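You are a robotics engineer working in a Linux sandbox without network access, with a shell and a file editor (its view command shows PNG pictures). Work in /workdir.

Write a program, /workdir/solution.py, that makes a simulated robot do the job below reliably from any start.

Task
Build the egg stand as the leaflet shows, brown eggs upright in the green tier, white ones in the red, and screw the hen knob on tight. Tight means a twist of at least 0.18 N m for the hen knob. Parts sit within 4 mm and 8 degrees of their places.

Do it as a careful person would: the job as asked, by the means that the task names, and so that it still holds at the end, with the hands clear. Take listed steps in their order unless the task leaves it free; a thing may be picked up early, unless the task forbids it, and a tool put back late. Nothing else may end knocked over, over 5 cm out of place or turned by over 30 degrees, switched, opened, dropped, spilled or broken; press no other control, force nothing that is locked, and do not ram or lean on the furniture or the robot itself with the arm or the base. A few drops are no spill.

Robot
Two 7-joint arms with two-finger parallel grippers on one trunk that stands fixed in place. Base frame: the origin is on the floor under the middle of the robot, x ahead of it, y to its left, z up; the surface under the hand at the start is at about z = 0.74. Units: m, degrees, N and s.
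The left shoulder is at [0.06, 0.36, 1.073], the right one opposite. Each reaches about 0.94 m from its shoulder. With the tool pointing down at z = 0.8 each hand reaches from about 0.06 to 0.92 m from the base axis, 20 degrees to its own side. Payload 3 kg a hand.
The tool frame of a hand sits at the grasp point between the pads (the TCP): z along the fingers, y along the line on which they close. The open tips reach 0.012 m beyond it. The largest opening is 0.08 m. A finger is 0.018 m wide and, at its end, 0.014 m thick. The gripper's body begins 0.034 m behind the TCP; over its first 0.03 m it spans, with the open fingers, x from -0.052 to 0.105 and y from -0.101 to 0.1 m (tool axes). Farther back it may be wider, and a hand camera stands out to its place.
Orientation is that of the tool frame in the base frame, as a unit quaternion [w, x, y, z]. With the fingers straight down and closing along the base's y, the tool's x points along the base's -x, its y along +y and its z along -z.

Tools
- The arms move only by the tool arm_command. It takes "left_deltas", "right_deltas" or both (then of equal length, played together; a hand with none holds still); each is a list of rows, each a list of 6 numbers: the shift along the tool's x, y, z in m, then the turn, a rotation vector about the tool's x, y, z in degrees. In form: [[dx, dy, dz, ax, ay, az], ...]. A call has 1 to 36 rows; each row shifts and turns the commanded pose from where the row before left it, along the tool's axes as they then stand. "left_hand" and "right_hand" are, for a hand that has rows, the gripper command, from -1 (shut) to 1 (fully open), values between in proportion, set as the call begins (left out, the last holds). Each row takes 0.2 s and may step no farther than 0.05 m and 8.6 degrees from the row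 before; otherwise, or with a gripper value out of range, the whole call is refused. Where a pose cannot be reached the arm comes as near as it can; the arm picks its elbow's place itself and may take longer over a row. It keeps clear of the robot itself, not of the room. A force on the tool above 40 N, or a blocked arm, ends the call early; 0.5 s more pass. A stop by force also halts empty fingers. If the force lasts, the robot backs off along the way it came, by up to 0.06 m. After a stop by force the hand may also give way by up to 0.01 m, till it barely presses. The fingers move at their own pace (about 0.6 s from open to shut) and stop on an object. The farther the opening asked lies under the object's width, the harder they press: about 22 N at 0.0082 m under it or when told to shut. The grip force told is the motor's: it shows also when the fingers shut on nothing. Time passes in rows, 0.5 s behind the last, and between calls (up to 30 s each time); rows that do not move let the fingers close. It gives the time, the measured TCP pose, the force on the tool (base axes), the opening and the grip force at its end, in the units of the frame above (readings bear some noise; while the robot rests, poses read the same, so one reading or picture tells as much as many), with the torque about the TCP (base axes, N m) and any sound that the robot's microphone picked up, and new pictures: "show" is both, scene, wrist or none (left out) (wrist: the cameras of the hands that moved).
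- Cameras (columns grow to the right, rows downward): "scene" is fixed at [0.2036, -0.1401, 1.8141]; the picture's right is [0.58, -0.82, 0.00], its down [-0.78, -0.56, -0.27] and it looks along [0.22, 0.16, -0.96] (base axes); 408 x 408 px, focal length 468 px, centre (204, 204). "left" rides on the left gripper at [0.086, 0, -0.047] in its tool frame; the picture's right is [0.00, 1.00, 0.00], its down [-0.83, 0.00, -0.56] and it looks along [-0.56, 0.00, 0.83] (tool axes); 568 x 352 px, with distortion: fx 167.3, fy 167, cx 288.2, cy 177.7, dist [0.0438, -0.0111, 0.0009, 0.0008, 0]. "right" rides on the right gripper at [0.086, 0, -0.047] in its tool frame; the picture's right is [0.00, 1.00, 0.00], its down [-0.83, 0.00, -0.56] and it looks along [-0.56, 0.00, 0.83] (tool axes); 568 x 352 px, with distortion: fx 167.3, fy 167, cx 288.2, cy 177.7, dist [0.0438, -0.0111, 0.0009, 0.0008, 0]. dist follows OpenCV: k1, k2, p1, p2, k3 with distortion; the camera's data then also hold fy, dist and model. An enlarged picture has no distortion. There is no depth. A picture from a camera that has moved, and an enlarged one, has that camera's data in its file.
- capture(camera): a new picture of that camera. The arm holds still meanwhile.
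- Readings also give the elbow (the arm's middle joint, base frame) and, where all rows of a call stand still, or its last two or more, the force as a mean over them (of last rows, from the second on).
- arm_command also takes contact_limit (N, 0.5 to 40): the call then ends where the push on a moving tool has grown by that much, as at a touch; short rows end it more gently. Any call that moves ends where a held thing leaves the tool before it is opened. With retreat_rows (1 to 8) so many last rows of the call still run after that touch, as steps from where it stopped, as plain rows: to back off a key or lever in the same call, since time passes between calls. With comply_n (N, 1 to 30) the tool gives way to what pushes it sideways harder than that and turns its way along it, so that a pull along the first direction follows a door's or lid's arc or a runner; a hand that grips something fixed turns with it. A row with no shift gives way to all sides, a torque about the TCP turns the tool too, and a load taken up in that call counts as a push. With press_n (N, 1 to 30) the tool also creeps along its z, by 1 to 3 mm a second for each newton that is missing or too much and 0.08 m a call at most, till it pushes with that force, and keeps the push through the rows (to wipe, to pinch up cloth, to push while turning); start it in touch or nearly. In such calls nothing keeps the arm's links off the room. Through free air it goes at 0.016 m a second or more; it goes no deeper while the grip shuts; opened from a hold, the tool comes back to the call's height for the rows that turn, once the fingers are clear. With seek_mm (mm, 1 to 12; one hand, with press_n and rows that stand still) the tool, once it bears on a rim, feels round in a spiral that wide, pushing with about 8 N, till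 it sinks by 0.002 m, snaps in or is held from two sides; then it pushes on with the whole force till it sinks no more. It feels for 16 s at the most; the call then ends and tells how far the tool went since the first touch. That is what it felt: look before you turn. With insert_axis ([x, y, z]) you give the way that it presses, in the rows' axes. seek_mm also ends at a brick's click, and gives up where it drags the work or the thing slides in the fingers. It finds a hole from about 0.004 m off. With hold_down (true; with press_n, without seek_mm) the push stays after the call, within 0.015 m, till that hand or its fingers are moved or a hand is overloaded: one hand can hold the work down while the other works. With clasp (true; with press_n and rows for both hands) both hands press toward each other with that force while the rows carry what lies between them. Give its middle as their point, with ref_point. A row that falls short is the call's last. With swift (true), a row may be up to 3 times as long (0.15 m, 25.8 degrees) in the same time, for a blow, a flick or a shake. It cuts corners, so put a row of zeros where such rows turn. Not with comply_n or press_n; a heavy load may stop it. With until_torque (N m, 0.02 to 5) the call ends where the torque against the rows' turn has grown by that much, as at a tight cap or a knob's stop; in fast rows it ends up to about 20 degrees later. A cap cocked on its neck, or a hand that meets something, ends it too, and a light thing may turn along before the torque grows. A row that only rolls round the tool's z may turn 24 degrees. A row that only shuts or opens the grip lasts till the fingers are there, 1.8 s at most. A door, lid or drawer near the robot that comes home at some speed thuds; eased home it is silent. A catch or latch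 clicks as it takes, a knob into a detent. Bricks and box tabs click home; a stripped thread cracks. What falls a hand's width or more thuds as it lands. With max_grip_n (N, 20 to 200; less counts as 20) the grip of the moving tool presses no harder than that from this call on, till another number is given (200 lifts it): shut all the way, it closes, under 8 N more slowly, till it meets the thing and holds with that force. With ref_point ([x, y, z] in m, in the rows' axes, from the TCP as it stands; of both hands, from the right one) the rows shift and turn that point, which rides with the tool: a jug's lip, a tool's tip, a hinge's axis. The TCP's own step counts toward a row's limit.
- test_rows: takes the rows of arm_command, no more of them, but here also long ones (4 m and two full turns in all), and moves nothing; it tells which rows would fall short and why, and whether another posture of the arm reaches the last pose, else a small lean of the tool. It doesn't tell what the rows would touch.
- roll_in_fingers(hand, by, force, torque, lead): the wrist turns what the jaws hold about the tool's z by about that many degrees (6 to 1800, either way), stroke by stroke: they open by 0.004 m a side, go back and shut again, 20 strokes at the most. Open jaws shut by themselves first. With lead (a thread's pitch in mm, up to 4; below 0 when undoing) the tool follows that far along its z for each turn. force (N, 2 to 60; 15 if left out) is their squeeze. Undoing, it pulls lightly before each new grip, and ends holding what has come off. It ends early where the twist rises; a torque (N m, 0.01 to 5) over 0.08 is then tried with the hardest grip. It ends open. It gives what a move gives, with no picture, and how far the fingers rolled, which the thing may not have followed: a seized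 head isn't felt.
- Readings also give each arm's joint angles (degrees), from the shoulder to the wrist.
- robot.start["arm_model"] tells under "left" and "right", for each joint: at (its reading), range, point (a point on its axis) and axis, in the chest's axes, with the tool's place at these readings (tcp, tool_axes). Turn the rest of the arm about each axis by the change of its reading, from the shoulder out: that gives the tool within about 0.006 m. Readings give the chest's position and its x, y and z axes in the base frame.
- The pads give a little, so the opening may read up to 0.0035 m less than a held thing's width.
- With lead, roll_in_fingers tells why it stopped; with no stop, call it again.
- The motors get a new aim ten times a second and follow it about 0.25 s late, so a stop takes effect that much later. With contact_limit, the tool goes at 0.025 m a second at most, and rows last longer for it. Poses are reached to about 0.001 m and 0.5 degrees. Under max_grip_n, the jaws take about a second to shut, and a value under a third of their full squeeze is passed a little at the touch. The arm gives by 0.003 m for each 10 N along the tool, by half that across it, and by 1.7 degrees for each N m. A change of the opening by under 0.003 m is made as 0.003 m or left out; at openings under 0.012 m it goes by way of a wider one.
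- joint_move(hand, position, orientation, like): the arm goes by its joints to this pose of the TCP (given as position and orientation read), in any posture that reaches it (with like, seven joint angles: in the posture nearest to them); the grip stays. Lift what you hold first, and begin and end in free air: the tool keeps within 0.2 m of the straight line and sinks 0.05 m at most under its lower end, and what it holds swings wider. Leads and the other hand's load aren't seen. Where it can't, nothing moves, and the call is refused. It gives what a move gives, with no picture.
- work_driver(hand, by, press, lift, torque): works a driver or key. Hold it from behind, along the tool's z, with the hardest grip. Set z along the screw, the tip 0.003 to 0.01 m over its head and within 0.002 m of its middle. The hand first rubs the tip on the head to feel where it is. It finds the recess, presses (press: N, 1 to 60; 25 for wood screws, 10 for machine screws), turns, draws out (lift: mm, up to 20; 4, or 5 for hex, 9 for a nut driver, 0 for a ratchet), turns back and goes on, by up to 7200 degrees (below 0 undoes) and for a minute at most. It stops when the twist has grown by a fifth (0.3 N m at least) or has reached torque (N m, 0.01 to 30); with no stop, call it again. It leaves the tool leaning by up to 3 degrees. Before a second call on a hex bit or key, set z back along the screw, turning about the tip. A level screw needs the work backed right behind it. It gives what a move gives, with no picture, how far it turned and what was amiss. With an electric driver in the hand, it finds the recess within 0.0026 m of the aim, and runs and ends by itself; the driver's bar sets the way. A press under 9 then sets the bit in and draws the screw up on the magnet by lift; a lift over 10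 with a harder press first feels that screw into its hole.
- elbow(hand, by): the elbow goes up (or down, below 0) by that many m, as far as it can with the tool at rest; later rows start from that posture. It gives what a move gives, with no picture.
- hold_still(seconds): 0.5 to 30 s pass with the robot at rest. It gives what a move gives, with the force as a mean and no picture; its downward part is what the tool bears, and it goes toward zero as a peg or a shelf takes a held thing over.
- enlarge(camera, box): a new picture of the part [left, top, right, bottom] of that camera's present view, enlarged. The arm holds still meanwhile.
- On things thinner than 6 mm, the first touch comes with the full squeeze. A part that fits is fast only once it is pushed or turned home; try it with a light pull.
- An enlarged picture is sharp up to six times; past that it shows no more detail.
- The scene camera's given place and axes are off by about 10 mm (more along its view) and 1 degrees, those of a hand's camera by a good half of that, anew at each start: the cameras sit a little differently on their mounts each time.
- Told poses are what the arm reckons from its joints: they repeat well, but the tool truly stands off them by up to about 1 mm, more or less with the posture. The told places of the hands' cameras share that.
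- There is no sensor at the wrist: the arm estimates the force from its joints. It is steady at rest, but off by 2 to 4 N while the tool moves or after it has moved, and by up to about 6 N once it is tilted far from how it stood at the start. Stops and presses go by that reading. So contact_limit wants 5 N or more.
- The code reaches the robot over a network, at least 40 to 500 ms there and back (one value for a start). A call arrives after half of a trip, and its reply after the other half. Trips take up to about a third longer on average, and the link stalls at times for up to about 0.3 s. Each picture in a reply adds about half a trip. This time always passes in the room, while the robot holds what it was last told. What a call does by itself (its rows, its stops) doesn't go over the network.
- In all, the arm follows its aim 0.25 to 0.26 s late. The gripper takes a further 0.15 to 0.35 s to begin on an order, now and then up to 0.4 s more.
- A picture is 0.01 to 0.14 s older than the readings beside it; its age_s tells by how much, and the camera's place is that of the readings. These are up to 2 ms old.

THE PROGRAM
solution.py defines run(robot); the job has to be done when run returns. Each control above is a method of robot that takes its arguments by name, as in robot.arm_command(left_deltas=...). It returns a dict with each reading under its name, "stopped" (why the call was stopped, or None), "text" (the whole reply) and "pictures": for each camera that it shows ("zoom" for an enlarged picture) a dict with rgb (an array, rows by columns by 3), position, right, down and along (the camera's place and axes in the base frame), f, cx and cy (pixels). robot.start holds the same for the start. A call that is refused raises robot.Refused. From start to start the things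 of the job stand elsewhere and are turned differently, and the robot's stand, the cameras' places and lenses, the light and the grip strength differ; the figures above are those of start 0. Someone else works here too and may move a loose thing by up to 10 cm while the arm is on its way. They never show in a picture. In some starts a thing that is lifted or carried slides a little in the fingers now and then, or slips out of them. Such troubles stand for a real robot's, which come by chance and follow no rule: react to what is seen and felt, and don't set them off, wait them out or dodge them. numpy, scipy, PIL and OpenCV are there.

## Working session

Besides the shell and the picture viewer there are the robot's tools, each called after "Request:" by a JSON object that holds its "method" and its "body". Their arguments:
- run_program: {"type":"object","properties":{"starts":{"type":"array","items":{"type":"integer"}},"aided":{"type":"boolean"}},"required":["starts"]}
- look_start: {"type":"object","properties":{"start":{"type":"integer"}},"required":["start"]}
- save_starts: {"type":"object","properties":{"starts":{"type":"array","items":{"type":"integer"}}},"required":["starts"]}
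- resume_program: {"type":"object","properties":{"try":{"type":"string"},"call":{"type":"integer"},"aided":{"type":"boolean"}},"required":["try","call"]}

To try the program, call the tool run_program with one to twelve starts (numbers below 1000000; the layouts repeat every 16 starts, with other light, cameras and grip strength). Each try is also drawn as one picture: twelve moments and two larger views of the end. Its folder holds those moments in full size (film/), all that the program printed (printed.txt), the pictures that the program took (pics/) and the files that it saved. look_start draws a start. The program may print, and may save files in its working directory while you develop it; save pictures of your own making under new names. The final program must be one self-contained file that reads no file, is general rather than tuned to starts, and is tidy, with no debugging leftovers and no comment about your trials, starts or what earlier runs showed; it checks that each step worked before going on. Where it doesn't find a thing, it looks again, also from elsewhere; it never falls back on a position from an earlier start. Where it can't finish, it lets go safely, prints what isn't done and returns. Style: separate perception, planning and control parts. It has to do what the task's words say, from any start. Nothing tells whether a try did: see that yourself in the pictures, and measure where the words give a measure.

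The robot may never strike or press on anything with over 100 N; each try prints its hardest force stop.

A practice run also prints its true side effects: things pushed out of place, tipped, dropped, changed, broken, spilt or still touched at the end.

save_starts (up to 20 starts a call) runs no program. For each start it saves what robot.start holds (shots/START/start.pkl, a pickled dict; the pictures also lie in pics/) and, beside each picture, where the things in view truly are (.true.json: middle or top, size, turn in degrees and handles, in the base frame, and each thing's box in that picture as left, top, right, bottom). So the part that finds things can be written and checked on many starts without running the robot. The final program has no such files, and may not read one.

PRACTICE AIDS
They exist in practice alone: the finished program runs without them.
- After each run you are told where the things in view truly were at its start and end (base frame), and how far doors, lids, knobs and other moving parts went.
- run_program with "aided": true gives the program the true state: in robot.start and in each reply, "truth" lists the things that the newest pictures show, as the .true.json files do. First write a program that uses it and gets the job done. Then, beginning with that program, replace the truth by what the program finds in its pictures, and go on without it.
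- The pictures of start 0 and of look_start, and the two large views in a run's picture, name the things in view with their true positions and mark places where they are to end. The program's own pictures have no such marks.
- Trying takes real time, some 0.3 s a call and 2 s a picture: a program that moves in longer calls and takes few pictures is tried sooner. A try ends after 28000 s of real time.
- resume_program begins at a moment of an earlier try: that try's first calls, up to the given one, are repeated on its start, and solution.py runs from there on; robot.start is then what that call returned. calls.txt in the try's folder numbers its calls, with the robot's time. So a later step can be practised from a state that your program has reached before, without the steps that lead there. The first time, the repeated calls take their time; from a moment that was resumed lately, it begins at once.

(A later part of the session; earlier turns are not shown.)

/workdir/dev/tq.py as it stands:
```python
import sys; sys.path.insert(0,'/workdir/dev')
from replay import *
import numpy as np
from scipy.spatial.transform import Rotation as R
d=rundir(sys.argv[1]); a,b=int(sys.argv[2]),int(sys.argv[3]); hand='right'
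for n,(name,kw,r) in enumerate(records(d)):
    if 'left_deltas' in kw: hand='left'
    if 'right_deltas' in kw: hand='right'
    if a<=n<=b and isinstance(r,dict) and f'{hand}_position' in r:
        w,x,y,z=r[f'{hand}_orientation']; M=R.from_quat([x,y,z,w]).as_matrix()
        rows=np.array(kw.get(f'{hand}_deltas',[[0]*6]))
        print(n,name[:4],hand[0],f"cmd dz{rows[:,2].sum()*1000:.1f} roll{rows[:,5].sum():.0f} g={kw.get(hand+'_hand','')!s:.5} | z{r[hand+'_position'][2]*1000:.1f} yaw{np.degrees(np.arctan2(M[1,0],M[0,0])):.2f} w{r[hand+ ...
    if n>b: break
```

```bash
cd /workdir; head -c 29000 src/30_planning.py
```

```text
# ======================================================================================
# Planning
# ======================================================================================

def cloud(spacing, *boxes):
    """Points over the faces of boxes, each given by its x, y and z ranges in millimetres."""
    points = []
    for box in np.array(boxes, float):
        grid = np.array(list(product(*(np.linspace(a, b, 2 + int((b - a) / spacing)) for a, b in box))))
        points.append(grid[(grid[..., None] == box).any((1, 2))])
    return np.concatenate(points) * MM


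FINGER = cloud(4, ((-9, 9), (0, 14.5), (-7, 12)), ((-11.5, 11.5), (1, 21), (-20, -7)), ((-11.5, 11.5), (3, 27), (-34, -20)))
HAND_BODY = np.concatenate([
    cloud(7, ((-16, 16), (-102, 102), (-46, -34)), ((-25, 25), (-102, 102), (-70, -46)), ((-53, 0), (-23, 23), (-90, -46)),
          ((25, 80), (-12, 12), (-100, -62))),
    apply(make_pose((0.0887, 0, -0.064), about("y", -34)), cloud(7, ((-11, 11), (-18, 18), (-15, 15)))),
    cloud(12, ((-32, 32), (-102, 102), (-105, -70)), ((-46, 46), (-93, 93), (-170, -105))),
    cloud(20, ((-50, 50), (-50, 50), (-260, -170)))])
ARM_JOINT = Shape(ball((125, 125, 125), (0, 0, 0)), spacing=20 * MM).points
PARKING = {"left": make_pose((0.28, 0.53, 1.2), tool_down(-90)), "right": make_pose((0.28, -0.53, 1.2), tool_down(90))}
STEEPEST_LEAN, CARRY_HEIGHT, STROKE, SHOVE = 63, 0.96, 180, 0.03
AWKWARD = 5.0  # A plan that costs more gives way to setting the part down elsewhere first.
VIEW_ANGLES = ((45, 0, 0), (32, 0, 0.2), (32, 15, 0.2), (18, 20, 0.6), (55, -12, 0.4))  # slope, lean, price


def hand_points(*openings):
    """Points over the hand, in the tool frame, with the fingers at each of the openings."""
    fingers = np.concatenate([FINGER + (0, opening / 2, 0) for opening in openings])
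    return np.concatenate([fingers, fingers * (1, -1, 1), HAND_BODY])


def arm_points(chain, joints):
    """Points over the wrist and the forearm, for each posture."""
    _, points, _ = chain.forward(joints)
    elbow, wrist = points[:, 3, None], points[:, 4, None]
    return np.concatenate([wrist + share * (elbow - wrist) + ARM_JOINT for share in (0, 0.2, 0.4)], 1)


def spread(poses, points):
    """The points as they lie with each of the poses."""
    return points @ poses[:, :3, :3].transpose(0, 2, 1) + poses[:, None, :3, 3]


def spun(pose, yaws):
    """The pose turned about the vertical through its origin."""
    return np.array([make_pose(pose[:3, 3], about("z", yaw) @ pose[:3, :3]) for yaw in yaws])


def lean_of(tools):
    return np.degrees(np.arccos(np.clip(-tools[..., 2, 2], -1, 1)))


def upright_frame(thing):
    """A part's pose; for a round one, the one of its like poses in which y is level."""
    if thing.shape not in ROUND:
        return thing.pose
    x, y, _ = thing.pose[:3, 2]
    return make_pose(thing.pose[:3, 3], about("z", np.degrees(np.arctan2(y, x))) @ about("y", tilt(thing.pose)))


def lying_rests(thing):
    """Ways to lay down a part that is not upright: as it would rest, then rolled ever more as it lies now."""
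    if thing.shape is not HEN:
        return [about("y", 90)]
    roll = np.degrees(np.arctan2(thing.pose[2, 1], -thing.pose[2, 0]))
    return [about("y", 90) @ about("z", angle) for angle in np.linspace(90 * np.sign(roll), roll, 3)]


def lifted(poses, level):
    poses = np.array(poses)
    poses[..., 2, 3] = np.maximum(poses[..., 2, 3], level)
    return poses


class Relief:
    """Heights of things on a millimetre grid. Hands and parts come down on it from straight above."""

    def __init__(self, points, ground=None):
        self.corner = points[:, :2].min(0) - 0.06
        self.tops = np.zeros(np.ceil((np.ptp(points[:, :2], axis=0) + 0.12) / MM).astype(int), np.float32)
        np.maximum.at(self.tops, self.cells(points), points[:, 2])
        self.floor, self.widened = np.zeros_like(self.tops), {}
        if ground:
            self.floor[:] = ground(self.corner + np.dstack(np.indices(self.tops.shape)) * MM)

    def cells(self, points):
        cells = np.round((points[..., :2] - self.corner) / MM).astype(np.int32)
        return tuple(np.clip(cells[..., axis], 0, self.tops.shape[axis] - 1) for axis in (0, 1))

    def heights(self, margin):
        """The heights with everything grown by a margin in millimetres."""
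        if margin not in self.widened:
            heights = np.maximum(self.tops + 0.7 * margin * MM, self.floor + MM)
            for form, share in ((cv2.MORPH_CROSS, 0.586), (cv2.MORPH_RECT, 0.414)):
                heights = cv2.dilate(heights, cv2.getStructuringElement(form, (3, 3)), iterations=round(share * margin))
            self.widened[margin] = heights
        return self.widened[margin]

    def gap(self, points, margin):
        """How far a set of points may sink before it comes within the margin of something."""
        return (points[..., 2] - self.heights(margin)[self.cells(points)]).min(-1)

    def crowding(self, points):
        """For each set of points, a cost that grows as it nears something: infinite where it may touch."""
        cost, cells = np.full(len(points), np.inf), self.cells(points)
        for margin, price in ((3, 1.6), (5, 0.7), (8, 0.25), (14, 0)):
            cost[(points[..., 2] > self.heights(margin)[cells]).all(1)] = price
        return cost


@dataclass(eq=False)
class Grip:
    """A way to hold a part: tool poses in the part's frame that differ by a turn about its axis."""
    poses: np.ndarray
    lean: float
    width: float
    opening: float
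    cost: float


def grips(height, width, turns, leans, backs, cost=0.0, roll=0, ahead=0):
    """Grips on a point of the part, with the fingers short of it by one of `backs`, at best the first."""
    point = np.array([ahead, 0, height]) * MM
    return [Grip(np.array([make_pose(point, about("z", spin) @ about("x", roll) @ tool_down(0, lean))
                           @ make_pose(-UP * back * MM) for spin in turns]), lean + roll, width * MM, (width + room) * MM,
                 cost + min(abs(lean), 60) / 50 + abs(back - backs[0]) / 5 + (16 - room) / 10)
            for lean, back, room in product(leans, backs, (16, 9))]


def both_ways(*angles):
    return sorted({sign * angle for angle in angles for sign in (1, -1)})


def end_grips(length, cost=2, ahead=0):
    return [grip for roll in both_ways(90) for grip in grips(length / 2, length, ALL_ROUND, [0], (3, 7), cost, roll, ahead)]


def collar_grips(length, heights):
    return end_grips(length) + [grip for rank, height in enumerate(heights)
                                for grip in grips(height, 29, ALL_ROUND, ANY_LEAN, (5.5, 8.5), 0.2 * rank)]


ALL_ROUND, QUARTERS = range(0, 360, 15), range(0, 360, 90)
FLANKS, CHEST_AND_TAIL = ([way + skew for way in ways for skew in both_ways(0, 6, 12)] for ways in ((0, 180), (90, 270)))
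ANY_LEAN = both_ways(0, 8, 16, 24, 34, 40, 45, 57, 72, 90)
HEN_GRIP = grips(29, 26, (0, 180), [0], [2])[0]
GRIPS = {EGG: grips(24.5, 42, ALL_ROUND, ANY_LEAN + both_ways(110, 125), (3, 6)) + end_grips(56),
         SHORT_COLLAR: collar_grips(18, [9]), LONG_COLLAR: collar_grips(40, [28, 20, 12]),
         GREEN_TIER: grips(15.5, 28, QUARTERS, both_ways(0, 10), (6, 8)),
         RED_TIER: grips(15.5, 28, QUARTERS, both_ways(0, 10), (5, 8)),
         HEN: [*grips(29, 26, FLANKS, ANY_LEAN + both_ways(110), (2, 6)),
               *grips(26.5, 40, CHEST_AND_TAIL, [57, 61], (5, 7.5)),
               *grips(28, 40, CHEST_AND_TAIL, both_ways(72, 90, 110), (4, 7)),
               *grips(8, 26, ALL_ROUND, both_ways(90, 110), (3, 6), 0.3), *end_grips(58, 4, 9), *end_grips(51, 4.5, -14)]}
TURNING_OPENING = 0.06
RAISING_LEAN = {EGG: -45, SHORT_COLLAR: -45, LONG_COLLAR: -45, HEN: 57}


@dataclass(eq=False)
class Plan:
    """One hand takes a part with a grip (the tool's pose in the part's frame) and leaves it at a goal pose."""
    hand: str
    thing: Thing
    grip: np.ndarray
    width: float
    opening: float
    goal: np.ndarray
    cost: float
    seat: Seat = None
    kind: str = ""


class Planner:
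    """Chooses viewpoints, grips, places and routes. It moves nothing."""

    def __init__(self, scene, chains, gone=(), added=()):
        self.scene, self.chains, self.gone, self.added = scene, chains, gone, added
        self.in_the_clear = set()

    def relief(self, without=None):
        things = [thing for thing in (*self.scene.things(without)[1:], *self.added) if thing not in self.gone]
        board = apply(self.scene.board.pose, [*BOARD.corners, (0, WALL, 0)]) * (1, 1, 0)
        return Relief(np.concatenate([board, self.scene.clutter, *(thing.points for thing in things)]), self.scene.ground)

    def strain(self, hand, tools, relief):
        """What it costs the arm to be at the poses and above them: infinite where it cannot."""
        chain = self.chains[hand]
        joints, cost = chain.solve(np.concatenate([tools, lifted(tools, CARRY_HEIGHT)]))
        joints, cost = joints[:len(tools)], cost[:len(tools)] + 0.5 * cost[len(tools):]
        waiting = next(pose for other, pose in PARKING.items() if other != hand)
        apart = np.linalg.norm((spread(tools, np.outer((0, -0.25), UP)) - waiting[:3, 3])[..., :2], axis=2).min(1)
        cost[(relief.gap(arm_points(chain, joints), 14) < 0) | (apart < 0.22)] = np.inf
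        return joints, cost + 0.1 * np.abs(joints[:, 6] - chain.limits[6].mean())

    # ---- looking

    def viewpoints(self, point, hand):
        """A hand, by choice the given one, and two poses from which its camera sees a point from different sides."""
        scene, relief, best = self.scene, self.relief(), (np.inf, None, None)
        blockers = [thing for thing in scene.things()[1:] if np.linalg.norm(thing.middle - point) > 0.02]
        probes = point + np.array([(0, 0, 0), (15, 0, -5), (-15, 0, -5), (0, 15, -5), (0, -15, -5)]) * MM
        for choice, camera in zip(HANDS, scene.cameras):
            tools, prices = [], []
            for yaw, (slope, lean, price), level in product(range(0, 360, 30), VIEW_ANGLES, (0.96, 1.02)):
                rotation = tool_down(yaw, lean)
                offset = rotation @ camera.mount[:3, 3]
                height = level + offset[2] - point[2]
                eye = point + about("z", yaw) @ (-np.tan(np.radians(slope)), 0, 1) * height
                tools.append(make_pose(eye - offset, rotation))
                prices.append(price + 5 * height + (0 if choice == hand else 0.6))
            tools, prices = np.array(tools), np.array(prices)
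            free = (relief.gap(spread(tools, hand_points(0.08)[::3]), 25) > 0.015) & (tools[:, 0, 3] > 0.25)
            tools, prices = tools[free], prices[free] + self.strain(choice, tools[free], relief)[1]
            order = [i for i in np.argsort(prices)[:45] if np.isfinite(prices[i])]
            sights = [Sight(tools[i] @ camera.mount) for i in order]
            prices = prices[order] + [4 * sight.hidden(probes, blockers).mean() for sight in sights]
            rays = [(sight.eye - point) / np.linalg.norm(sight.eye - point) for sight in sights]
            for a, b in combinations(range(len(order)), 2):
                parallax = np.degrees(np.arccos(np.clip(rays[a] @ rays[b], -1, 1)))
                cost = prices[a] + prices[b] + max(0, 50 - parallax) / 8
                if cost < best[0]:
                    best = cost, choice, [tools[order[a]], tools[order[b]]]
        return best[1:]

    # ---- going somewhere

    def route(self, hand, start, goal, opening, load=None):
        """Poses from above the start to above the goal, as low as is safe, and the posture at their end."""
        chain, relief, points = self.chains[hand], self.relief(), hand_points(opening)[::3]
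        if load:
            points = np.concatenate([points, load.points[::3]])
        for level in np.arange(0.80, 1.14, 0.02):
            ends = lifted([start, goal], level)
            if relief.gap(spread(ends, points), 20).min() < 0.01:
                continue
            (first, last), cost = chain.solve(ends, spare=False)
            count = 2 + int(max(distance(*ends) / 0.025, np.degrees(np.abs(last - first)).max() / 6))
            postures = np.linspace(first, last, count)
            path = chain.forward(postures)[0]
            gap = min(relief.gap(spread(path, points), 20).min(), relief.gap(arm_points(chain, postures), 20).min())
            if np.isfinite(cost).all() and gap > (0.01 if load else 0.03):
                return [ends[0], *path[1:-1], ends[1]], last
        return None, None

    # ---- moving parts

    def ease(self, tools, points, relief):
        """What the hand's lean and its nearness to other things cost at each pose."""
        lean = lean_of(tools)
        cost = np.where(lean < STEEPEST_LEAN, (lean / 45) ** 2, np.inf)
        level = np.isfinite(cost)
        cost[level] += relief.crowding(spread(tools[level], points))
        return cost

    def effort(self, hand, tools, cost, relief, stroke=False):
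        """The costs of the likelier poses with the arm's strain added; infinite for the rest."""
        chosen = [i for i in np.argsort(cost)[:80] if np.isfinite(cost[i])]
        total, chain = np.full(len(tools), np.inf), self.chains[hand]
        if chosen:
            joints, strain = self.strain(hand, tools[chosen], relief)
            joints[:, 6] += np.radians(STROKE) * chain.roll_sense
            total[chosen] = cost[chosen] + strain + (chain.strain(joints) if stroke else 0)
        return total

    def transfer(self, thing, goals, prices, relief, choices, stroke=False):
        """The cheapest plan that brings a part into one of the goal poses, all of the same tilt; or None."""
        frames = [upright_frame(part) for part in (thing, upside_down(thing))[:1 + (thing.shape in COLLARS)]]
        at_start, at_goal, best = Relief(thing.points), Relief(thing.moved(goals[0]).points), None
        for grip, frame in product(sorted(choices, key=lambda grip: grip.cost), frames):
            bound = (best.cost - 0.3 if best else np.inf) - grip.cost
            if prices.min() > bound:
                break
            picks, landings = frame @ grip.poses, goals[0] @ grip.poses
            steep = np.maximum(lean_of(picks), lean_of(landings)) < STEEPEST_LEAN
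            if not steep.any():
                continue
            picks, poses, open_hand = picks[steep], grip.poses[steep], hand_points(grip.opening)
            points = hand_points(grip.opening, grip.width)
            cost = self.ease(picks, points, relief)
            for tools, part in ((picks, at_start), (landings[steep], at_goal)):
                free = np.flatnonzero(np.isfinite(cost))
                cost[free[part.gap(spread(tools[free], open_hand), 2) < 0]] = np.inf
            if stroke:
                points = spread(spun(np.eye(4), range(0, STROKE + 1, 30)), points[::2]).reshape(-1, 3)
            for hand in HANDS if cost.min() + prices.min() < bound else ():
                taking = self.effort(hand, picks, cost, relief)
                if taking.min() + prices.min() < bound:
                    pose = poses[np.argmin(taking)]
                    leaving = self.effort(hand, goals @ pose, prices + self.ease(goals @ pose, points, relief), relief, stroke)
                    total, own = grip.cost + taking.min() + leaving.min(), invert(thing.pose) @ frame
                    if total < (best.cost if best else np.inf):
                        goal = goals[np.argmin(leaving)] @ invert(own)
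                        best = Plan(hand, thing, own @ pose, grip.width, grip.opening, goal, total)
        return best

    def to_seat(self, thing, seat, relief=None):
        """The plan that takes a part straight to its seat. A part for the post is let go once the post guides it."""
        pose, height = self.scene.seated(seat).pose, seat.pose[2, 3]
        rises = [0] if seat.shape is EGG or height > 0.12 else np.arange(max(0.094, height + MM), 0.122, 0.006) - height
        goals = np.concatenate([spun(shifted(pose, UP * rise), QUARTERS if seat.shape in TIERS else ALL_ROUND)
                                for rise in rises])
        choices = [HEN_GRIP] if seat.shape is HEN else [grip for grip in GRIPS[seat.shape] if abs(grip.lean) <= 45]
        plan = self.transfer(thing, goals, 40 * (goals[:, 2, 3] - goals[0, 2, 3]), relief or self.relief(thing),
                             choices, seat.shape is HEN)
        return plan and replace(plan, seat=seat, kind="to_seat")

    def room(self, relief, points):
        """How far the points are from the nearest thing that stands higher than the board."""
        bare = relief.heights(3) < self.scene.board.pose[2, 3] + 4 * MM
        return cv2.distanceTransform(bare.astype(np.uint8), cv2.DIST_L2, 5)[relief.cells(points)] * MM

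    def free_spots(self, thing, seat, relief, later):
        """Open places on the board, with their prices, from which an upright part could go to its seat."""
        scene = self.scene
        spots = apply(scene.board.pose, Floorplan((-0.124, -0.352), (0.125, 0.353)).at(0)[::4, ::4].reshape(-1, 3))
        room = self.room(relief, spots) - thing.shape.radius
        prices = 15 * np.clip(0.06 - room, 0, None) + 12 * np.clip(0.2 - scene.from_post(spots), 0, None)
        prices += np.linalg.norm(spots - thing.middle, axis=1)
        prices[(room < 0.008) | (scene.from_post(spots) < 0.11 + thing.shape.radius)] = np.inf
        found = []
        while np.isfinite(prices.min()) and len(found) < 16:
            spot, price = spots[np.argmin(prices)], prices.min()
            prices[np.linalg.norm(spots - spot, axis=1) < 0.045] = np.inf
            onward = self.to_seat(thing.moved(make_pose(spot)), seat, later)
            if onward and onward.cost < AWKWARD - 1:
                found.append((spot, price + 0.5 * onward.cost))
        return found

    def raising(self, shape, lying, upright, relief):
        """For each of the lying poses, what it would cost to bring a part from there into an upright one."""
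        grip = max((grip for grip in GRIPS[shape] if grip.lean == RAISING_LEAN[shape]),
                   key=lambda grip: (grip.width, -grip.cost))
        pose = grip.poses[np.argmin(np.abs((lying[0] @ grip.poses)[:, 2, 1]) + lean_of(lying[0] @ grip.poses) / 200)]
        picks, places, points = lying @ pose, upright @ pose, hand_points(grip.opening)
        taking, leaving = self.ease(picks, points, relief), self.ease(places, points, relief)
        return np.min([self.effort(hand, picks, taking, relief) + self.effort(hand, places, leaving, relief).min()
                       for hand in HANDS], 0)

    def aside(self, thing, seat):
        """The plan that sets a part down where it is easy to take: upright, or failing that as it lies."""
        def rests(rotation):
            body = thing.shape.corners @ rotation.T
            offset = make_pose(-body.mean(0) * (1, 1, 0) - UP * body[:, 2].min(), rotation)
            return np.concatenate([spun(make_pose(spot), yaws) @ offset for spot, _ in spots])

        relief, later, yaws = self.relief(thing), self.foreseen(seat).relief(thing), range(0, 360, 30)
        spots = self.free_spots(thing, seat, relief, later)
        if not spots:
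            return None
        prices, upright = np.repeat([price for _, price in spots], len(yaws)), rests(np.eye(3))
        onward = np.zeros(len(upright))
        if thing.shape is HEN:
            tools = np.concatenate([upright @ pose for pose in HEN_GRIP.poses])
            onward = self.ease(tools, hand_points(HEN_GRIP.opening), later).reshape(2, -1).min(0)
        plan = None
        for drop in (0, 4, 8) if thing.shape is SHORT_COLLAR else (0,):
            goals = lifted(upright, upright[0, 2, 3] + drop * MM)
            plan = plan or self.transfer(thing, goals, prices + onward + drop / 2, relief, GRIPS[thing.shape])
        if not plan and thing.shape in RAISING_LEAN and tilt(thing.pose) > 30:
            ways = [rests(rotation) for rotation in lying_rests(thing)]
            upright = upright if thing.shape is HEN else spun(shifted(self.scene.seated(seat).pose, UP * 0.1), yaws)
            prices += 0.5 * self.raising(thing.shape, ways[0], upright, later)
            for lying in ways:
                plan = plan or self.transfer(thing, lying, prices, relief, GRIPS[thing.shape])
        return plan and replace(plan, seat=seat, kind="aside")

    def shove(self, thing, seat):
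        """The plan to push a part, with shut fingers, to where it has more room."""
        relief, own, points, best = self.relief(thing), Relief(thing.points), hand_points(0), None
        ways = np.array([about("z", yaw)[:, 0] for yaw in ALL_ROUND])
        gains = self.room(relief, thing.middle + ways * SHOVE) - self.room(relief, thing.middle)
        for yaw, way, gain in zip(ALL_ROUND, ways, gains):
            track = thing.points + way * np.linspace(0.1, 1, 10)[:, None, None] * SHOVE
            if gain < 8 * MM or relief.gap(track, 0).min() < -3 * MM or np.ptp(self.scene.ground(track[-1])) > MM:
                continue
            behind = ((thing.middle - thing.points) @ way).max() + 0.019
            tools = spun(make_pose(thing.middle - way * behind, tool_down()), yaw + np.array(QUARTERS))
            stroke = np.linspace(0, SHOVE + 0.01, 8)
            for tool in tools:
                swept = apply(tool, points) + way * stroke[:, None, None]
                tool[2, 3] -= min(relief.gap(swept, 3).min(), own.gap(swept[0], 2)) - MM
            bite = thing.points[:, 2].max() - (tools[:, 2, 3] - 12 * MM)
            for hand in HANDS:
                cost = self.effort(hand, tools, np.where(bite > 7 * MM, 3 - 60 * gain - 60 * bite, np.inf), relief)
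                if cost.min() < (best.cost if best else np.inf):
                    best = Plan(hand, thing, invert(thing.pose) @ tools[np.argmin(cost)], 0, 0,
                                shifted(thing.pose, way * (SHOVE + 0.01)), cost.min(), seat, "shove")
        return best

    def tightening(self, seat):
        """The plan for a hand to take the hen on the stud, with a whole stroke of the wrist to spare."""
        hen = seat.thing
        pose = lifted(make_pose(self.scene.seated(seat).pose[:3, 3], about("z", heading(hen.pose))), hen.pose[2, 3])
        relief, tools = self.relief(hen), pose @ HEN_GRIP.poses
        points = spread(spun(np.eye(4), range(0, STROKE + 1, 30)), hand_points(TURNING_OPENING)[::2]).reshape(-1, 3)
        costs = [self.effort(hand, tools, self.ease(tools, points, relief), relief, True) for hand in HANDS]
        hand, side = np.unravel_index(np.argmin(costs), (2, 2))
        plan = Plan(HANDS[hand], hen, HEN_GRIP.poses[side], HEN_GRIP.width, TURNING_OPENING, pose, np.min(costs))
        return plan if np.isfinite(plan.cost) else None

    def next_move(self, thing, seat):
        """The plan that takes a part to its seat, or to a better place on the way there."""
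        direct = self.to_seat(thing, seat)
        detour = None if direct and direct.cost < AWKWARD else self.aside(thing, seat)
        return detour if detour and (not direct or detour.cost < direct.cost + 2) else direct

    # ---- deciding what comes next

    def allotment(self):
        """For each empty seat in turn, a loose part. Those nearest to the post go first, and before them a tipped
        collar, which needs a leaning hand and so the room of a bare stand."""
        scene, allotted = self.scene, {}
        for seat in scene.seats:
            spare = [thing for thing in scene.like(seat) if thing not in allotted.values()]
            if spare and not seat.thing:
                allotted[seat] = min(spare, key=lambda thing: np.linalg.norm(thing.middle - scene.seated(seat).middle)
                                     + 10 * scene.from_post(thing.middle)
                                     - 10 * (thing.shape is SHORT_COLLAR and tilt(thing.pose) > 15))
        return allotted

    def foreseen(self, seat):
        """A planner for the table as it will be when a seat's turn comes."""
        earlier = [other for other in self.scene.seats[:self.scene.seats.index(seat)] if not other.thing]
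        allotted = self.allotment()
        return Planner(self.scene, self.chains, [allotted.get(other) for other in earlier],
                       [self.scene.seated(other) for other in earlier])

    def hemmed_in(self, thing, seat):
        """Whether a part lies so near the post that the growing stand would touch it or bar the way to it."""
        later = self.foreseen(seat)
        wide = [part.points for part in later.added if part.shape in (EGG, *TIERS)]
        if not wide or not 0.08 < self.scene.from_post(thing.middle) < 0.22:
            return False
        tall = thing.points[:, 2].max() > self.scene.board.pose[2, 3] + 0.04
        if Relief(np.concatenate(wide)).gap(thing.points, 22 if tall else 6) < 0:
            return True
        plan = later.next_move(thing, seat)
        return not plan or plan.cost > AWKWARD * (1 if plan.kind == "to_seat" else 1.5)

    def rescue(self, thing, seat):
        """A plan that frees a part which no hand can take: a neighbour is set aside, or the part is pushed."""
        near = sorted(((np.linalg.norm(other.middle - thing.middle), other, place)
                       for place, other in self.allotment().items() if other is not thing), key=lambda entry: entry[0])
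        for way in (Planner.aside, Planner.shove):
            plan = way(self, thing, seat)
            for apart, other, place in near[:3]:
                if not plan and apart < 0.14 and way(Planner(self.scene, self.chains, [other]), thing, seat):
                    plan = self.aside(other, place)
            if plan:
                return plan
        return None

    def decide(self, seat):
        """The next plan on the way to filling a seat, or None."""
        allotted = self.allotment()
        for place, thing in allotted.items():
            if thing not in self.in_the_clear and self.hemmed_in(thing, place):
                plan = self.rescue(thing, place)
                if plan:
                    return plan
            else:
                self.in_the_clear.add(thing)
        for thing in sorted(self.scene.like(seat), key=lambda thing: thing is not allotted[seat]):
            plan = self.next_move(thing, seat)
            if plan:
                return plan
        return self.rescue(allotted[seat], seat)

    def anew(self, plan, thing):
        """A plan of the same kind, made for the part as it is seen now."""
        return getattr(self, plan.kind)(thing, plan.seat)
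```

```bash
cd /workdir; cat dev/debug.py dev/lib.py dev/mk.sh dev/sum.sh dev/snapto.py dev/replay.py; ls runs | tail -20; ls -la runs/020_start52 | head -20
```

```text
# ---------------- development only ----------------
import pickle, time, traceback, zlib, os
np.set_printoptions(precision=1, suppress=True, linewidth=200)
_LOG = open(os.environ.get("REPLAY_LOG", "log.txt"), "w")
_S = {"clock": 0, "n": 0, "truth": None}
_NAMES = {'egg stand foot': FOOT, 'short collar': SHORT_COLLAR, 'long collar': LONG_COLLAR, 'large egg tier': GREEN_TIER,
          'small egg tier': RED_TIER, 'breakfast egg': EGG, 'hen knob': HEN}
def log(*a):
    print(f"[{_S['n']} {_S['clock']:.0f}]", *a, file=_LOG, flush=True)
def _nm(t): return [k for k, v in globals().items() if v is t.shape and k.isupper()][0].lower() + ":" + t.colour[:1]
def _vs(t, pose=None):
    if pose is not None: t = t.moved(pose)
    s = f"{_nm(t)} {(t.middle * 1000).round().astype(int)} t{tilt(t.pose):.1f} s{t.score:.2f}"
    T = [x for x in _S["truth"] or [] if _NAMES.get(x["name"]) is t.shape]
    if T:
        x = min(T, key=lambda x: np.linalg.norm(x["centre"] - t.middle))
        s += f" ERR{(t.middle - x['centre']) * 1000} tt{x['tilt']}"
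        if t.shape in (FOOT, *TIERS): s += f" dyaw{(heading(t.pose) - x['yaw'] + 45) % 90 - 45:.1f}"
    return s
class Recorder:
    def __init__(self, robot):
        self._r, self.start, self.Refused = robot, robot.start, robot.Refused
        self._f = None if "REPLAY_LOG" in os.environ else open("rec.pkl", "wb")
        self._save(("start", {}, robot.start))
    def _save(self, rec):
        if self._f:
            name, kw, r = rec
            if name != "start" and isinstance(r, dict) and r.get("pictures"):
                r = {**r, "pictures": {k: {**p, "rgb": None} for k, p in r["pictures"].items()}}
            pickle.dump(zlib.compress(pickle.dumps((name, kw, r)), 1), self._f); self._f.flush()
    def __getattr__(self, name):
        def call(**kw):
            _S["n"] += 1
            try:
                r = getattr(self._r, name)(**kw)
            except self.Refused as e:
                self._save((name, kw, str(e))); log("  REFUSED", name, e); raise
            self._save((name, kw, r))
            _S["clock"] = r.get("clock", _S["clock"])
            if r.get("truth") and r.get("pictures"): _S["truth"] = r["truth"]
            h = kw.get("hand") or ("left" if "left_deltas" in kw else "right")
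            opts = {k: v for k, v in kw.items() if k not in ("left_deltas", "right_deltas", "position", "orientation", "like", "hand", "max_grip_n")}
            sound = [l for l in r["text"].splitlines() if "sound" in l.lower() or "heard" in l.lower()]
            if f"{h}_position" in r and (opts or r["stopped"] or sound):
                log("     ", name[:4], h[0], " ".join(f"{k}={v:.2g}" if isinstance(v, float) else f"{k}={v}" for k, v in opts.items()), np.array(r[f"{h}_position"]) * 1000,
                    f"w{r[f'{h}_gripper_width'] * 1000:.1f} F{np.array(r[f'{h}_wrist_force'])} Tz{r[f'{h}_ft_torque'][2]:.2f}", ("STOP " + ("touch" if "as much as was asked" in r["stopped"] else r["stopped"].split(":", 1)[-1][:70])) if r["stopped"] else "", *sound)
            return r
        return call
def _wrap(cls, name, before=None, after=None):
    f = getattr(cls, name)
    def g(self, *a, **k):
        if before: before(self, *a, **k)
        t = time.process_time()
        r = f(self, *a, **k)
        _S["dt"] = time.process_time() - t
        if after: after(self, r, *a, **k)
        return r
    setattr(cls, name, g)
def _desc(p):
    return p and f"{p.kind} {p.hand[0]} c{p.cost:.1f} w{p.width*1000:.0f}/{p.opening*1000:.0f} L{lean_of(p.thing.pose@p.grip):.0f}>{lean_of(p.goal@p.grip):.0f} {_nm(p.thing)} {p.thing.middle*1000} t{tilt(p.thing.pose):.0f} -> {p.goal[:3,3]*1000}"
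_wrap(Job, "advance", lambda s, seat: log("=== ADVANCE", seat.name))
_wrap(Job, "search", lambda s: log("search"), lambda s, r: log("missing", s.scene.missing, [f"{_nm(t)} {t.score:.2f}" for t in s.scene.loose if t.score < 0.7]))
_wrap(Job, "survey", None, lambda s, r: log("surveyed", _vs(s.scene.foot), f"yaw{heading(s.scene.foot.pose):.1f} cpu{_S['dt']:.0f}"))
_wrap(Planner, "decide", None, lambda s, r, seat: log(f"decide({_S['dt']:.0f}s)", _desc(r)))
_wrap(Planner, "anew", None, lambda s, r, p, t: log(f"anew({_S['dt']:.0f}s)", _desc(r), "|", _vs(t)))
_wrap(Scene, "confirm", None, lambda s, r, t, *a: log("confirm", r, _vs(t)))
_wrap(Scene, "find_in_hand", None, lambda s, r, load, v: log("in hand", r and f"{'UNSEEN ' * (r is load)}shift{(r.middle - load.middle) * 1000} turn{angle_between(r.pose, load.pose):.1f} " + _vs(r, v.tool @ r.pose)))
_wrap(Scene, "follow_stand", None, lambda s, r, *a, **k: log("stand", r, _vs(s.foot).split(" t0.0")[1], *[f"| tier t{tilt(t.pose):.1f} tw{heading(invert(s.foot.pose) @ t.pose):.1f}" for t in s.stack if t.shape in TIERS]))
_wrap(Scene, "find_foot", None, lambda s, r, *a, **k: log("find_foot", _vs(s.foot), f"yaw{heading(s.foot.pose):.1f}"))
_wrap(Scene, "look_for_seated", None, lambda s, r, seat, v: log("seated?", seat.name, r and f"{s.sits(r, seat)} off{(r.middle - s.seated(seat).middle) * 1000} " + _vs(r)))
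_wrap(Job, "tighten", lambda s: log("=== TIGHTEN"), lambda s, r: log("tight", s.tight))
_wrap(Job, "review", lambda s, seat: log("REVIEW", seat.name), lambda s, r, seat: log("reviewed", bool(seat.thing)))
_wrap(Arm, "release", None, lambda s, r, w: log(f"released twist {r:.2f}"))
_wrap(Job, "recover", lambda s: log("=== RECOVER"))
_init = Trouble.__init__
def _tinit(self, *a):
    log("!!! TROUBLE", *a); _init(self, *a)
Trouble.__init__ = _tinit
MOST_TROUBLES = 8
_run = run
def run(robot):
    t = time.time()
    try:
        _run(Recorder(robot))
    except Exception:
        log(traceback.format_exc()); raise
    finally:
        print(f"calls {_S['n']} clock {_S['clock']:.0f} real {time.time() - t:.0f} cpu {time.process_time():.0f}")
import sys,time
sys.path.insert(0,'/workdir/dev')
import glob as _g
for _f in [x.split('/')[-1][:-3] for x in sorted(_g.glob('/workdir/src/[0-3]*.py'))]:
    exec(compile(open(f'/workdir/src/{_f}.py').read(),_f,'exec'))
from data import *
from mont import mont
np.set_printoptions(precision=2,suppress=True,linewidth=170)
NOMINAL=make_pose((0.0856,0,-0.0475),Rotation.from_matrix(np.array([[0,1,0],[-0.8270,0,-0.5622],[-0.5622,0,0.8270]]).T).as_matrix())
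def told(p): return make_pose(p['position'],Rotation.from_matrix(np.array([p['right'],p['down'],p['along']]).T).as_matrix())
def views_of(D,mode='cam',mounts=None):
    cams={h:Camera(NOMINAL.copy() if mounts is None else mounts[h].copy()) for h in HANDS}
    for c in cams.values(): c.doubt=8*MM if mounts is None else 1.5*MM
    out=[]
    for e in D['data']:
        if e['tag']=='scene': continue
        tool=told(e['pic'])@invert(NOMINAL) if mode=='cam' else e['tool']
        v=View(e['pic'],cams[e['hand']],tool,e['opening']); v.tag=e['tag']; v.hand=e['hand']; v.target=e.get('target'); out.append(v)
    return cams,out
SH={'egg stand foot':'FOOT','short collar':'SHORT_COLLAR','long collar':'LONG_COLLAR','large egg tier':'GREEN_TIER','small egg tier':'RED_TIER','breakfast egg':'EGG','hen knob':'HEN','egg stand parts board':'BOARD'}
def true_thing(t):
    sh=globals()[SH[t['name']]]; c=np.array(t['centre']); yaw=t['yaw']
    if sh is BOARD: return Thing(sh,make_pose((c[0],c[1],0.749),about('z',yaw+90)))
    if sh is RED_TIER: yaw+=0
    if sh is GREEN_TIER: yaw+=0
    R=about('z',yaw)
    return Thing(sh,make_pose(c-R@sh.middle,R))
def draw(v,things,others=(),creases=True,k=1,count=400,crop=None):
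    im=cv2.resize(v.rgb,None,fx=k,fy=k,interpolation=cv2.INTER_CUBIC).clip(0,255).astype('u1')
    m=cv2.resize(v.clear,None,fx=k,fy=k,interpolation=cv2.INTER_NEAREST); im[m==0]=(im[m==0]*0.7+[0,0,70]).astype('u1')
    allp=[]
    for t in things:
        p,_=v.outline(t,[o for o in (*things,*others) if o is not t],creases,count)
        px=(v.project(apply(t.pose,p))+0.5)*k-0.5; allp.append(px)
        for x,y in np.round(px).astype(int): cv2.rectangle(im,(x,y),(x,y),(0,255,255),-1)
    if crop is not None and len(allp[0]):
        lo=np.maximum(allp[0].min(0)-crop,0).astype(int); hi=(allp[0].max(0)+crop).astype(int); im=im[lo[1]:hi[1],lo[0]:hi[0]]
    return im
import pickle
def setup(s,mode='tool'):
    D=load(s); cal=pickle.load(open(f'/workdir/dev/cal_{mode}.pkl','rb'))[s]
    cams,V=views_of(D,mode,cal['mounts'])
    return D,cams,V,{n:Thing(globals()[SH[n]],p.copy()) for n,p in cal['poses'].items()}
def all_true(s,D,T):
    hens=pickle.load(open('/workdir/dev/hens.pkl','rb')); th=[]
    for t in D['truth']:
        if t['name'] in T: x=T[t['name']]
        elif t['name']=='hen knob': x=Thing(HEN,hens[s].copy())
        elif t['name'] in SH: x=true_thing(t)
        else: continue
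        x.truth=t; th.append(x)
    return th

def nm(sh): return [k for k,v in globals().items() if v is sh and k.isupper()][0]
def compare(things,truth,quiet=False):
    TT=[t for t in truth if t['name'] in SH and 'board' not in t['name']]; used=set(); out=[]
    for b in things:
        n=min(range(len(TT)),key=lambda i:np.linalg.norm(TT[i]['centre']-b.middle)); t=TT[n]; d=np.linalg.norm(t['centre']-b.middle)
        ok=d<0.012 and SH[t['name']]==nm(b.shape); tl=tilt(b.pose); tl=min(tl,180-tl) if 'collar' in t['name'] else tl
        if ok: used.add(n)
        if not ok: out.append(f"FALSE {nm(b.shape)} {b.colour} {b.score:.2f} {b.middle.round(2)} near {t['name']} {d*1000:.0f}")
        elif not quiet or d>0.003 or abs(tl-t['tilt'])>8: out.append(f"{nm(b.shape)}:{b.colour[:1]} {b.score:.2f} d{d*1000:.1f} t{tl:.0f}/{t['tilt']}")
    return out+[f"MISS {t['name']} {t['centre']} t{t['tilt']}" for i,t in enumerate(TT) if i not in used]
def scene_of(s):
    A={**pickle.load(open('/workdir/dev/scenesa.pkl','rb')),**pickle.load(open('/workdir/dev/scenesb.pkl','rb'))}[s]
    S=Scene.__new__(Scene); S.seats=leaflet_order(); S.board=Thing(BOARD,A['board']); S.foot=Thing(FOOT,A['foot']); S.leaflet=Thing(LEAFLET,A['leaflet']); S.clutter=A['clutter']
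    S.cameras=[Camera(m,1.5*MM,b,t) for m,b,t in A['cams']]; S.loose=[Thing(globals()[n],p,c,1) for n,p,c in A['loose']]
    st=pickle.load(open('/workdir/shots/1/start.pkl','rb'))
    chest=make_pose(st["chest position"], np.array(st["chest axes"]).T)
    return S,{h:Chain(st['arm_model'][h],chest) for h in HANDS}
def desc(p): return f"{p.hand[0]} {p.cost:.1f} w{p.width*1000:.0f}/{p.opening*1000:.0f} L{lean_of(p.thing.pose@p.grip):.0f}>{lean_of(p.goal@p.grip):.0f}"
import replay as RP, functools
@functools.lru_cache(2)
def recs(k): return list(RP.records(RP.rundir(k)))
@functools.lru_cache(50)
def snaps(k): return pickle.load(open(RP.rundir(k)+'/snap.pkl','rb'))
def restore(k,e):
    if isinstance(e,tuple): e=[x for x in snaps(k) if (x['n'],x['name'])==e][0]
    th=lambda t:t and Thing(globals()[t[0]],t[1].copy(),t[2],t[3])
    S=Scene.__new__(Scene); S.seats=leaflet_order(); S.board,S.foot,S.leaflet,S.clutter=th(e['board']),th(e['foot']),th(e['leaflet']),e['clutter']
    S.loose=[th(t) for t in e['loose']]; S.cameras=[Camera(m.copy(),*r) for m,*r in e['cams']]
    for s,t in zip(S.seats,e['seats']): s.thing=th(t)
    def dec(a):
        if a[0]=='view':
            v=View(list(recs(k)[a[1]][2]['pictures'].values())[0],S.cameras[a[2]],a[3],a[4]); v.n=a[1]; return v
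        return {'loose':lambda:S.loose[a[1]],'thing':lambda:th(a[1]),'seat':lambda:S.seats[a[1]],'plan':lambda:Floorplan(a[1],a[2]),'list':lambda:[dec(x) for x in a[1]],'raw':lambda:a[1]}[a[0]]()
    return S,[dec(a) for a in e['args']],e
def chains_of(k):
    st=recs(k)[0][2]; chest=make_pose(st["chest position"], np.array(st["chest axes"]).T)
    return {h:Chain(st['arm_model'][h],chest) for h in HANDS}
def err(t,truth):
    T=[x for x in truth or [] if SH.get(x['name'])==nm(t.shape)]
    if not T: return None,None
    x=min(T,key=lambda x:np.linalg.norm(x['centre']-t.middle)); return (t.middle-x['centre'])*1000,x
cd /workdir; cat src/*.py dev/debug.py $1 > solution.py; python -c "import ast;ast.parse(open('solution.py').read())"
cd /workdir; for d in runs/$1*; do echo "## $d $(tail -2 $d/printed.txt | tr '\n' ' ' | cut -c1-170)"; grep -E "TROUBLE|REFUSED|Traceback|Error|UNSEEN|REVIEW|\] search|False|STOP [^t]|sound|heard" $d/log.txt | grep -v "torque grew" | bash dev/f.sh ${2:-120} | head -${3:-14}; grep "released" $d/log.txt | tail -1; done
import sys; sys.path.insert(0,'/workdir/dev')
import snap, replay
k,stop=sys.argv[1],int(sys.argv[2])
orig=replay.replay
snap.replay=lambda k,patch: orig(k,stop,patch=patch)
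snap.snap(k)
"""python replay.py RUN [stop_call]: replays a recorded run with the present sources (or the run's own with OWN=1)."""
import sys, pickle, zlib, glob, os
def records(d):
    f = open(d + '/rec.pkl', 'rb')
    pics = iter(sorted((p for p in glob.glob(d + '/pics/*.png') if '/000_' not in p), key=lambda p: int(p.split('/')[-1].split('_')[0])))
    while True:
        try: rec = pickle.loads(zlib.decompress(pickle.load(f)))
        except EOFError: return
        if rec[0] != 'start' and isinstance(rec[2], dict):
            for k, p in (rec[2].get('pictures') or {}).items():
                rec[2]['pictures'][k] = Lazy(p, file=next(pics))
        yield rec
class Lazy(dict):
    def __getitem__(self, k):
        import cv2
        return cv2.imread(dict.__getitem__(self, 'file'))[..., ::-1].copy() if k == 'rgb' else dict.__getitem__(self, k)
class End(BaseException): pass
class Fake:
    replay = True
    class Refused(Exception): pass
    def __init__(self, d, stop=1e9):
        self.it = records(d); self.start = next(self.it)[2]; self.n = 0; self.stop = stop
    def __getattr__(self, name):
        def call(**kw):
            self.n += 1
            if self.n > self.stop: raise End
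            rec = next(self.it, None)
            if rec is None or rec[0] != name: print('diverged at', self.n, name, rec and rec[0]); raise End
            if isinstance(rec[2], str): raise self.Refused(rec[2])
            return rec[2]
        return call
def rundir(k): return glob.glob(f'/workdir/runs/{k}*')[0]
def replay(k, stop=1e9, own=True, patch=None):
    d = rundir(k); os.environ['REPLAY_LOG'] = '/tmp/replay.txt'
    G = {'__name__': '__main__'}
    src = open(d + '/solution.py').read() if own else ''.join(open(f).read() for f in sorted(glob.glob('/workdir/src/*.py'))) + open('/workdir/dev/debug.py').read()
    exec(compile(src, 'sol', 'exec'), G)
    init = G['Job'].__init__
    def keep(self, r): G['JOB'] = self; init(self, r)
    G['Job'].__init__ = keep
    if patch: patch(G)
    try: G['run'](Fake(d, stop))
    except End: pass
    return G
015_start0
015_start2
016_start32
016_start35
016_start36
016_start39
016_start42
016_start44
016_start45
016_start46
017_start34
017_start48
018_start33
018_start50
019_start29
020_start52
020_start55
020_start56
020_start61
021_start0
total 4024
drwxr-xr-x  4 agent agent    4096 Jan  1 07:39 .
drwxr-xr-x 47 agent agent    4096 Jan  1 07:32 ..
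-rw-r--r--  1 agent agent   10916 Jan  1  1970 calls.txt
drwxr-xr-x  2 agent agent    4096 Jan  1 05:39 film
-rw-r--r--  1 agent agent 1338225 Jan  1  1970 film.png
-rw-r--r--  1 agent agent   18588 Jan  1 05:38 log.txt
drwxr-xr-x  2 agent agent   12288 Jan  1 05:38 pics
-rw-r--r--  1 agent agent     686 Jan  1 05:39 printed.txt
-rw-r--r--  1 agent agent 2046845 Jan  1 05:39 rec.pkl
-rw-r--r--  1 agent agent  556020 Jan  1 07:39 snap.pkl
-rw-r--r--  1 agent agent  110033 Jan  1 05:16 solution.py
```

```bash
cd /workdir; for d in runs/018* runs/020*; do echo $d; cat $d/printed.txt | cut -c1-200; ls $d/pics | wc -l; done; python dev/tq.py 020_start55 500 560 2>&1 | head -70
```

```text
runs/018_start33
Trying again: no way for the right arm: it found no way there; nothing moved.
Trying again: no way for the right arm: it found no way there; nothing moved.
Trying again: no way for the right arm: it found no way there; nothing moved.
The egg stand is built and the hen knob is tight.
calls 1799 clock 4036 real 4666 cpu 1334
1246
runs/018_start50
The egg stand is built and the hen knob is tight.
calls 514 clock 1012 real 1096 cpu 95
250
runs/020_start52
Trying again: the right hand was stopped: out of reach.
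Trying again: the right hand was stopped: out of reach.
Trying again: the part is not where it was.
Trying again: no long collar is found that a hand can take.
Trying again: no long collar is found that a hand can take.
Trying again: no long collar is found that a hand can take.
Trying again: no long collar is found that a hand can take.
Trying again: no long collar is found that a hand can take.
Trying again: no long collar is found that a hand can take.
Not done: long collar, red tier, white egg, white egg, white egg, white egg, upper short collar, hen knob, tightening the hen knob
calls 492 clock 1146 real 1387 cpu 449
306
runs/020_start55
The egg stand is built and the hen knob is tight.
calls 735 clock 1818 real 2133 cpu 250
352
runs/020_start56
Trying again: the hen is not between the fingers.
Trying again: the stand is not where it was.
Trying again: no white egg is found that a hand can take.
Trying again: the stand is not where it was.
Trying again: no white egg is found that a hand can take.
Trying again: no brown egg is found that a hand can take.
Trying again: no brown egg is found that a hand can take.
Trying again: the stand is not where it was.
Trying again: no brown egg is found that a hand can take.
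Not done: brown egg, brown egg, white egg, white egg, white egg, white egg, tightening the hen knob
calls 1302 clock 3327 real 4744 cpu 1982
864
runs/020_start61
Trying again: the left hand was stopped: stopped in row 4 (left hand): the held thing left the tool; the commanded pose is now the measured one.
Trying again: the left hand was stopped: stopped in row 5 (left hand): the held thing left the tool; the commanded pose is now the measured one.
Trying again: the stand is not where it was.
Trying again: no brown egg is found that a hand can take.
Trying again: no brown egg is found that a hand can take.
Trying again: no brown egg is found that a hand can take.
Trying again: no brown egg is found that a hand can take.
Trying again: no brown egg is found that a hand can take.
Trying again: no brown egg is found that a hand can take.
Not done: brown egg, white egg, white egg
calls 768 clock 1640 real 2979 cpu 1323
428
500 arm_ l cmd dz10.0 roll1 g= | z831.0 yaw119.23 w40.9 Fz0.7 Tz-0.04 
501 arm_ l cmd dz50.0 roll0 g= | z781.3 yaw119.33 w40.9 Fz0.4 Tz-0.08 
502 arm_ l cmd dz0.0 roll0 g=-1.0 | z781.5 yaw119.23 w25.1 Fz0.4 Tz-0.09 
503 arm_ l cmd dz-30.0 roll0 g= | z811.1 yaw119.23 w25.1 Fz-2.7 Tz-0.19 
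504 arm_ l cmd dz-139.1 roll-41 g= | z949.9 yaw160.19 w25.1 Fz-1.4 Tz-0.19 
506 arm_ l cmd dz4.5 roll0 g= | z945.8 yaw160.19 w25.1 Fz-1.1 Tz-0.20 
507 arm_ l cmd dz16.0 roll0 g= | z930.8 yaw160.19 w25.1 Fz0.5 Tz-0.14 STOP
508 arm_ l cmd dz0.0 roll0 g= | z930.7 yaw160.19 w25.1 Fz6.2 Tz-0.14 
509 arm_ l cmd dz0.6 roll180 g= | z929.9 yaw-19.59 w25.1 Fz2.4 Tz-0.08 
510 arm_ l cmd dz0.0 roll0 g=0.050 | z929.9 yaw-19.70 w42.2 Fz-0.8 Tz-0.07 
511 arm_ l cmd dz-60.0 roll0 g= | z988.7 yaw-19.58 w42.2 Fz-0.7 Tz-0.28 
512 arm_ l cmd dz0.0 roll0 g=1.0 | z988.4 yaw-19.70 w79.9 Fz-0.7 Tz-0.28 
513 arm_ l cmd dz-30.1 roll0 g= | z1018.6 yaw-19.58 w79.9 Fz-1.1 Tz-0.20 
514 join l cmd dz0.0 roll0 g= | z1019.8 yaw-120.00 w79.9 Fz0.0 Tz-0.09 
515 arm_ l cmd dz60.0 roll0 g= | z959.9 yaw-120.10 w79.9 Fz-0.3 Tz-0.10 
517 join l cmd dz0.0 roll0 g= | z959.7 yaw150.34 w79.9 Fz-0.4 Tz-0.24 
519 join l cmd dz0.0 roll0 g= | z989.0 yaw161.58 w79.9 Fz-1.4 Tz-0.26 
521 arm_ l cmd dz0.0 roll0 g=0.5 | z989.2 yaw161.47 w60.1 Fz-1.1 Tz-0.24 
522 arm_ l cmd dz10.0 roll0 g= | z978.9 yaw161.47 w60.1 Fz0.5 Tz-0.20 
523 arm_ l cmd dz50.0 roll0 g= | z929.6 yaw161.47 w60.1 Fz0.4 Tz0.04 
524 arm_ l cmd dz0.0 roll0 g=-1.0 | z929.7 yaw161.47 w24.8 Fz0.2 Tz0.04 
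525 arm_ l cmd dz0.6 roll180 g= | z929.1 yaw-18.76 w24.8 Fz0.3 Tz-0.09 
526 arm_ l cmd dz0.0 roll0 g=0.5 | z930.0 yaw-18.30 w59.7 Fz-0.2 Tz-0.22 
527 arm_ l cmd dz1.4 roll-180 g= | z928.7 yaw161.94 w59.7 Fz-1.4 Tz-0.18 
528 arm_ l cmd dz0.0 roll0 g=-1.0 | z928.5 yaw161.47 w24.8 Fz-1.7 Tz-0.19 
529 arm_ l cmd dz0.6 roll180 g= | z928.2 yaw43.58 w24.8 Fz-0.6 Tz-0.05 STOP
530 arm_ l cmd dz0.0 roll10 g= | z928.2 yaw33.61 w24.8 Fz-0.2 Tz-0.18 
531 arm_ l cmd dz0.0 roll0 g=0.5 | z928.2 yaw33.61 w59.7 Fz-0.4 Tz-0.18 
532 arm_ l cmd dz0.0 roll0 g=-1.0 | z928.2 yaw33.61 w24.8 Fz-0.3 Tz-0.19 
533 arm_ l cmd dz0.2 roll52 g= | z928.1 yaw-18.76 w24.8 Fz-1.4 Tz-0.10 
534 arm_ l cmd dz0.0 roll0 g=0.5 | z928.1 yaw-19.00 w59.7 Fz-1.4 Tz-0.17 
535 arm_ l cmd dz0.2 roll-180 g= | z927.7 yaw161.58 w59.7 Fz-1.5 Tz-0.09 
536 arm_ l cmd dz0.0 roll0 g=-1.0 | z927.7 yaw161.24 w24.8 Fz-1.1 Tz0.00 
537 arm_ l cmd dz0.6 roll180 g= | z927.3 yaw-18.76 w24.8 Fz-0.4 Tz-0.06 
538 arm_ l cmd dz0.0 roll0 g=0.5 | z927.2 yaw-19.23 w59.7 Fz0.4 Tz-0.11 
539 arm_ l cmd dz-0.1 roll-180 g= | z928.5 yaw161.36 w59.7 Fz-1.8 Tz-0.17 
540 arm_ l cmd dz0.0 roll0 g=-1.0 | z928.0 yaw161.24 w24.8 Fz-1.4 Tz-0.05 
541 arm_ l cmd dz0.6 roll180 g= | z927.7 yaw-18.89 w24.8 Fz-0.8 Tz-0.07 
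542 arm_ l cmd dz0.0 roll0 g=0.5 | z927.9 yaw-18.75 w59.7 Fz-1.2 Tz-0.08 
543 arm_ l cmd dz1.2 roll-180 g= | z926.9 yaw161.47 w59.7 Fz-1.1 Tz-0.18 
544 arm_ l cmd dz0.0 roll0 g=-1.0 | z927.1 yaw161.25 w25.1 Fz-0.7 Tz-0.16 
545 arm_ l cmd dz0.6 roll180 g= | z926.2 yaw-18.76 w24.8 Fz-0.1 Tz-0.12 
546 arm_ l cmd dz0.0 roll0 g=0.5 | z926.2 yaw-18.76 w59.7 Fz0.0 Tz-0.12 
547 arm_ l cmd dz0.1 roll-180 g= | z927.0 yaw161.58 w59.7 Fz-0.2 Tz-0.22 
548 arm_ l cmd dz0.0 roll0 g=-1.0 | z926.8 yaw161.25 w24.8 Fz0.5 Tz-0.17 
549 arm_ l cmd dz0.6 roll180 g= | z926.5 yaw-18.53 w24.8 Fz-0.4 Tz-0.14 
550 arm_ l cmd dz0.0 roll0 g=0.5 | z926.2 yaw-18.53 w59.7 Fz-0.4 Tz-0.17 
551 arm_ l cmd dz0.8 roll-180 g= | z926.1 yaw161.58 w59.7 Fz0.1 Tz-0.14 
552 arm_ l cmd dz0.0 roll0 g=-1.0 | z926.3 yaw161.13 w24.8 Fz0.4 Tz-0.14 
553 arm_ l cmd dz0.6 roll180 g= | z927.7 yaw-18.76 w24.8 Fz5.1 Tz-0.05 
554 arm_ l cmd dz0.0 roll0 g=0.5 | z927.4 yaw-19.34 w59.7 Fz-1.0 Tz-0.09 
555 arm_ l cmd dz2.6 roll-180 g= | z924.5 yaw161.58 w59.7 Fz-0.6 Tz-0.22 
556 arm_ l cmd dz0.0 roll0 g=-1.0 | z924.5 yaw161.58 w25.4 Fz0.9 Tz-0.16 
557 arm_ l cmd dz0.6 roll180 g= | z925.3 yaw-18.42 w24.8 Fz2.3 Tz-0.22 
558 arm_ l cmd dz0.0 roll0 g=0.5 | z925.6 yaw-18.42 w60.1 Fz-1.5 Tz-0.28 
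559 arm_ l cmd dz1.4 roll-180 g= | z922.9 yaw161.70 w60.1 Fz-1.2 Tz-0.01 
560 arm_ l cmd dz0.0 roll0 g=-1.0 | z923.4 yaw161.70 w25.4 Fz-0.3 Tz-0.15 
```

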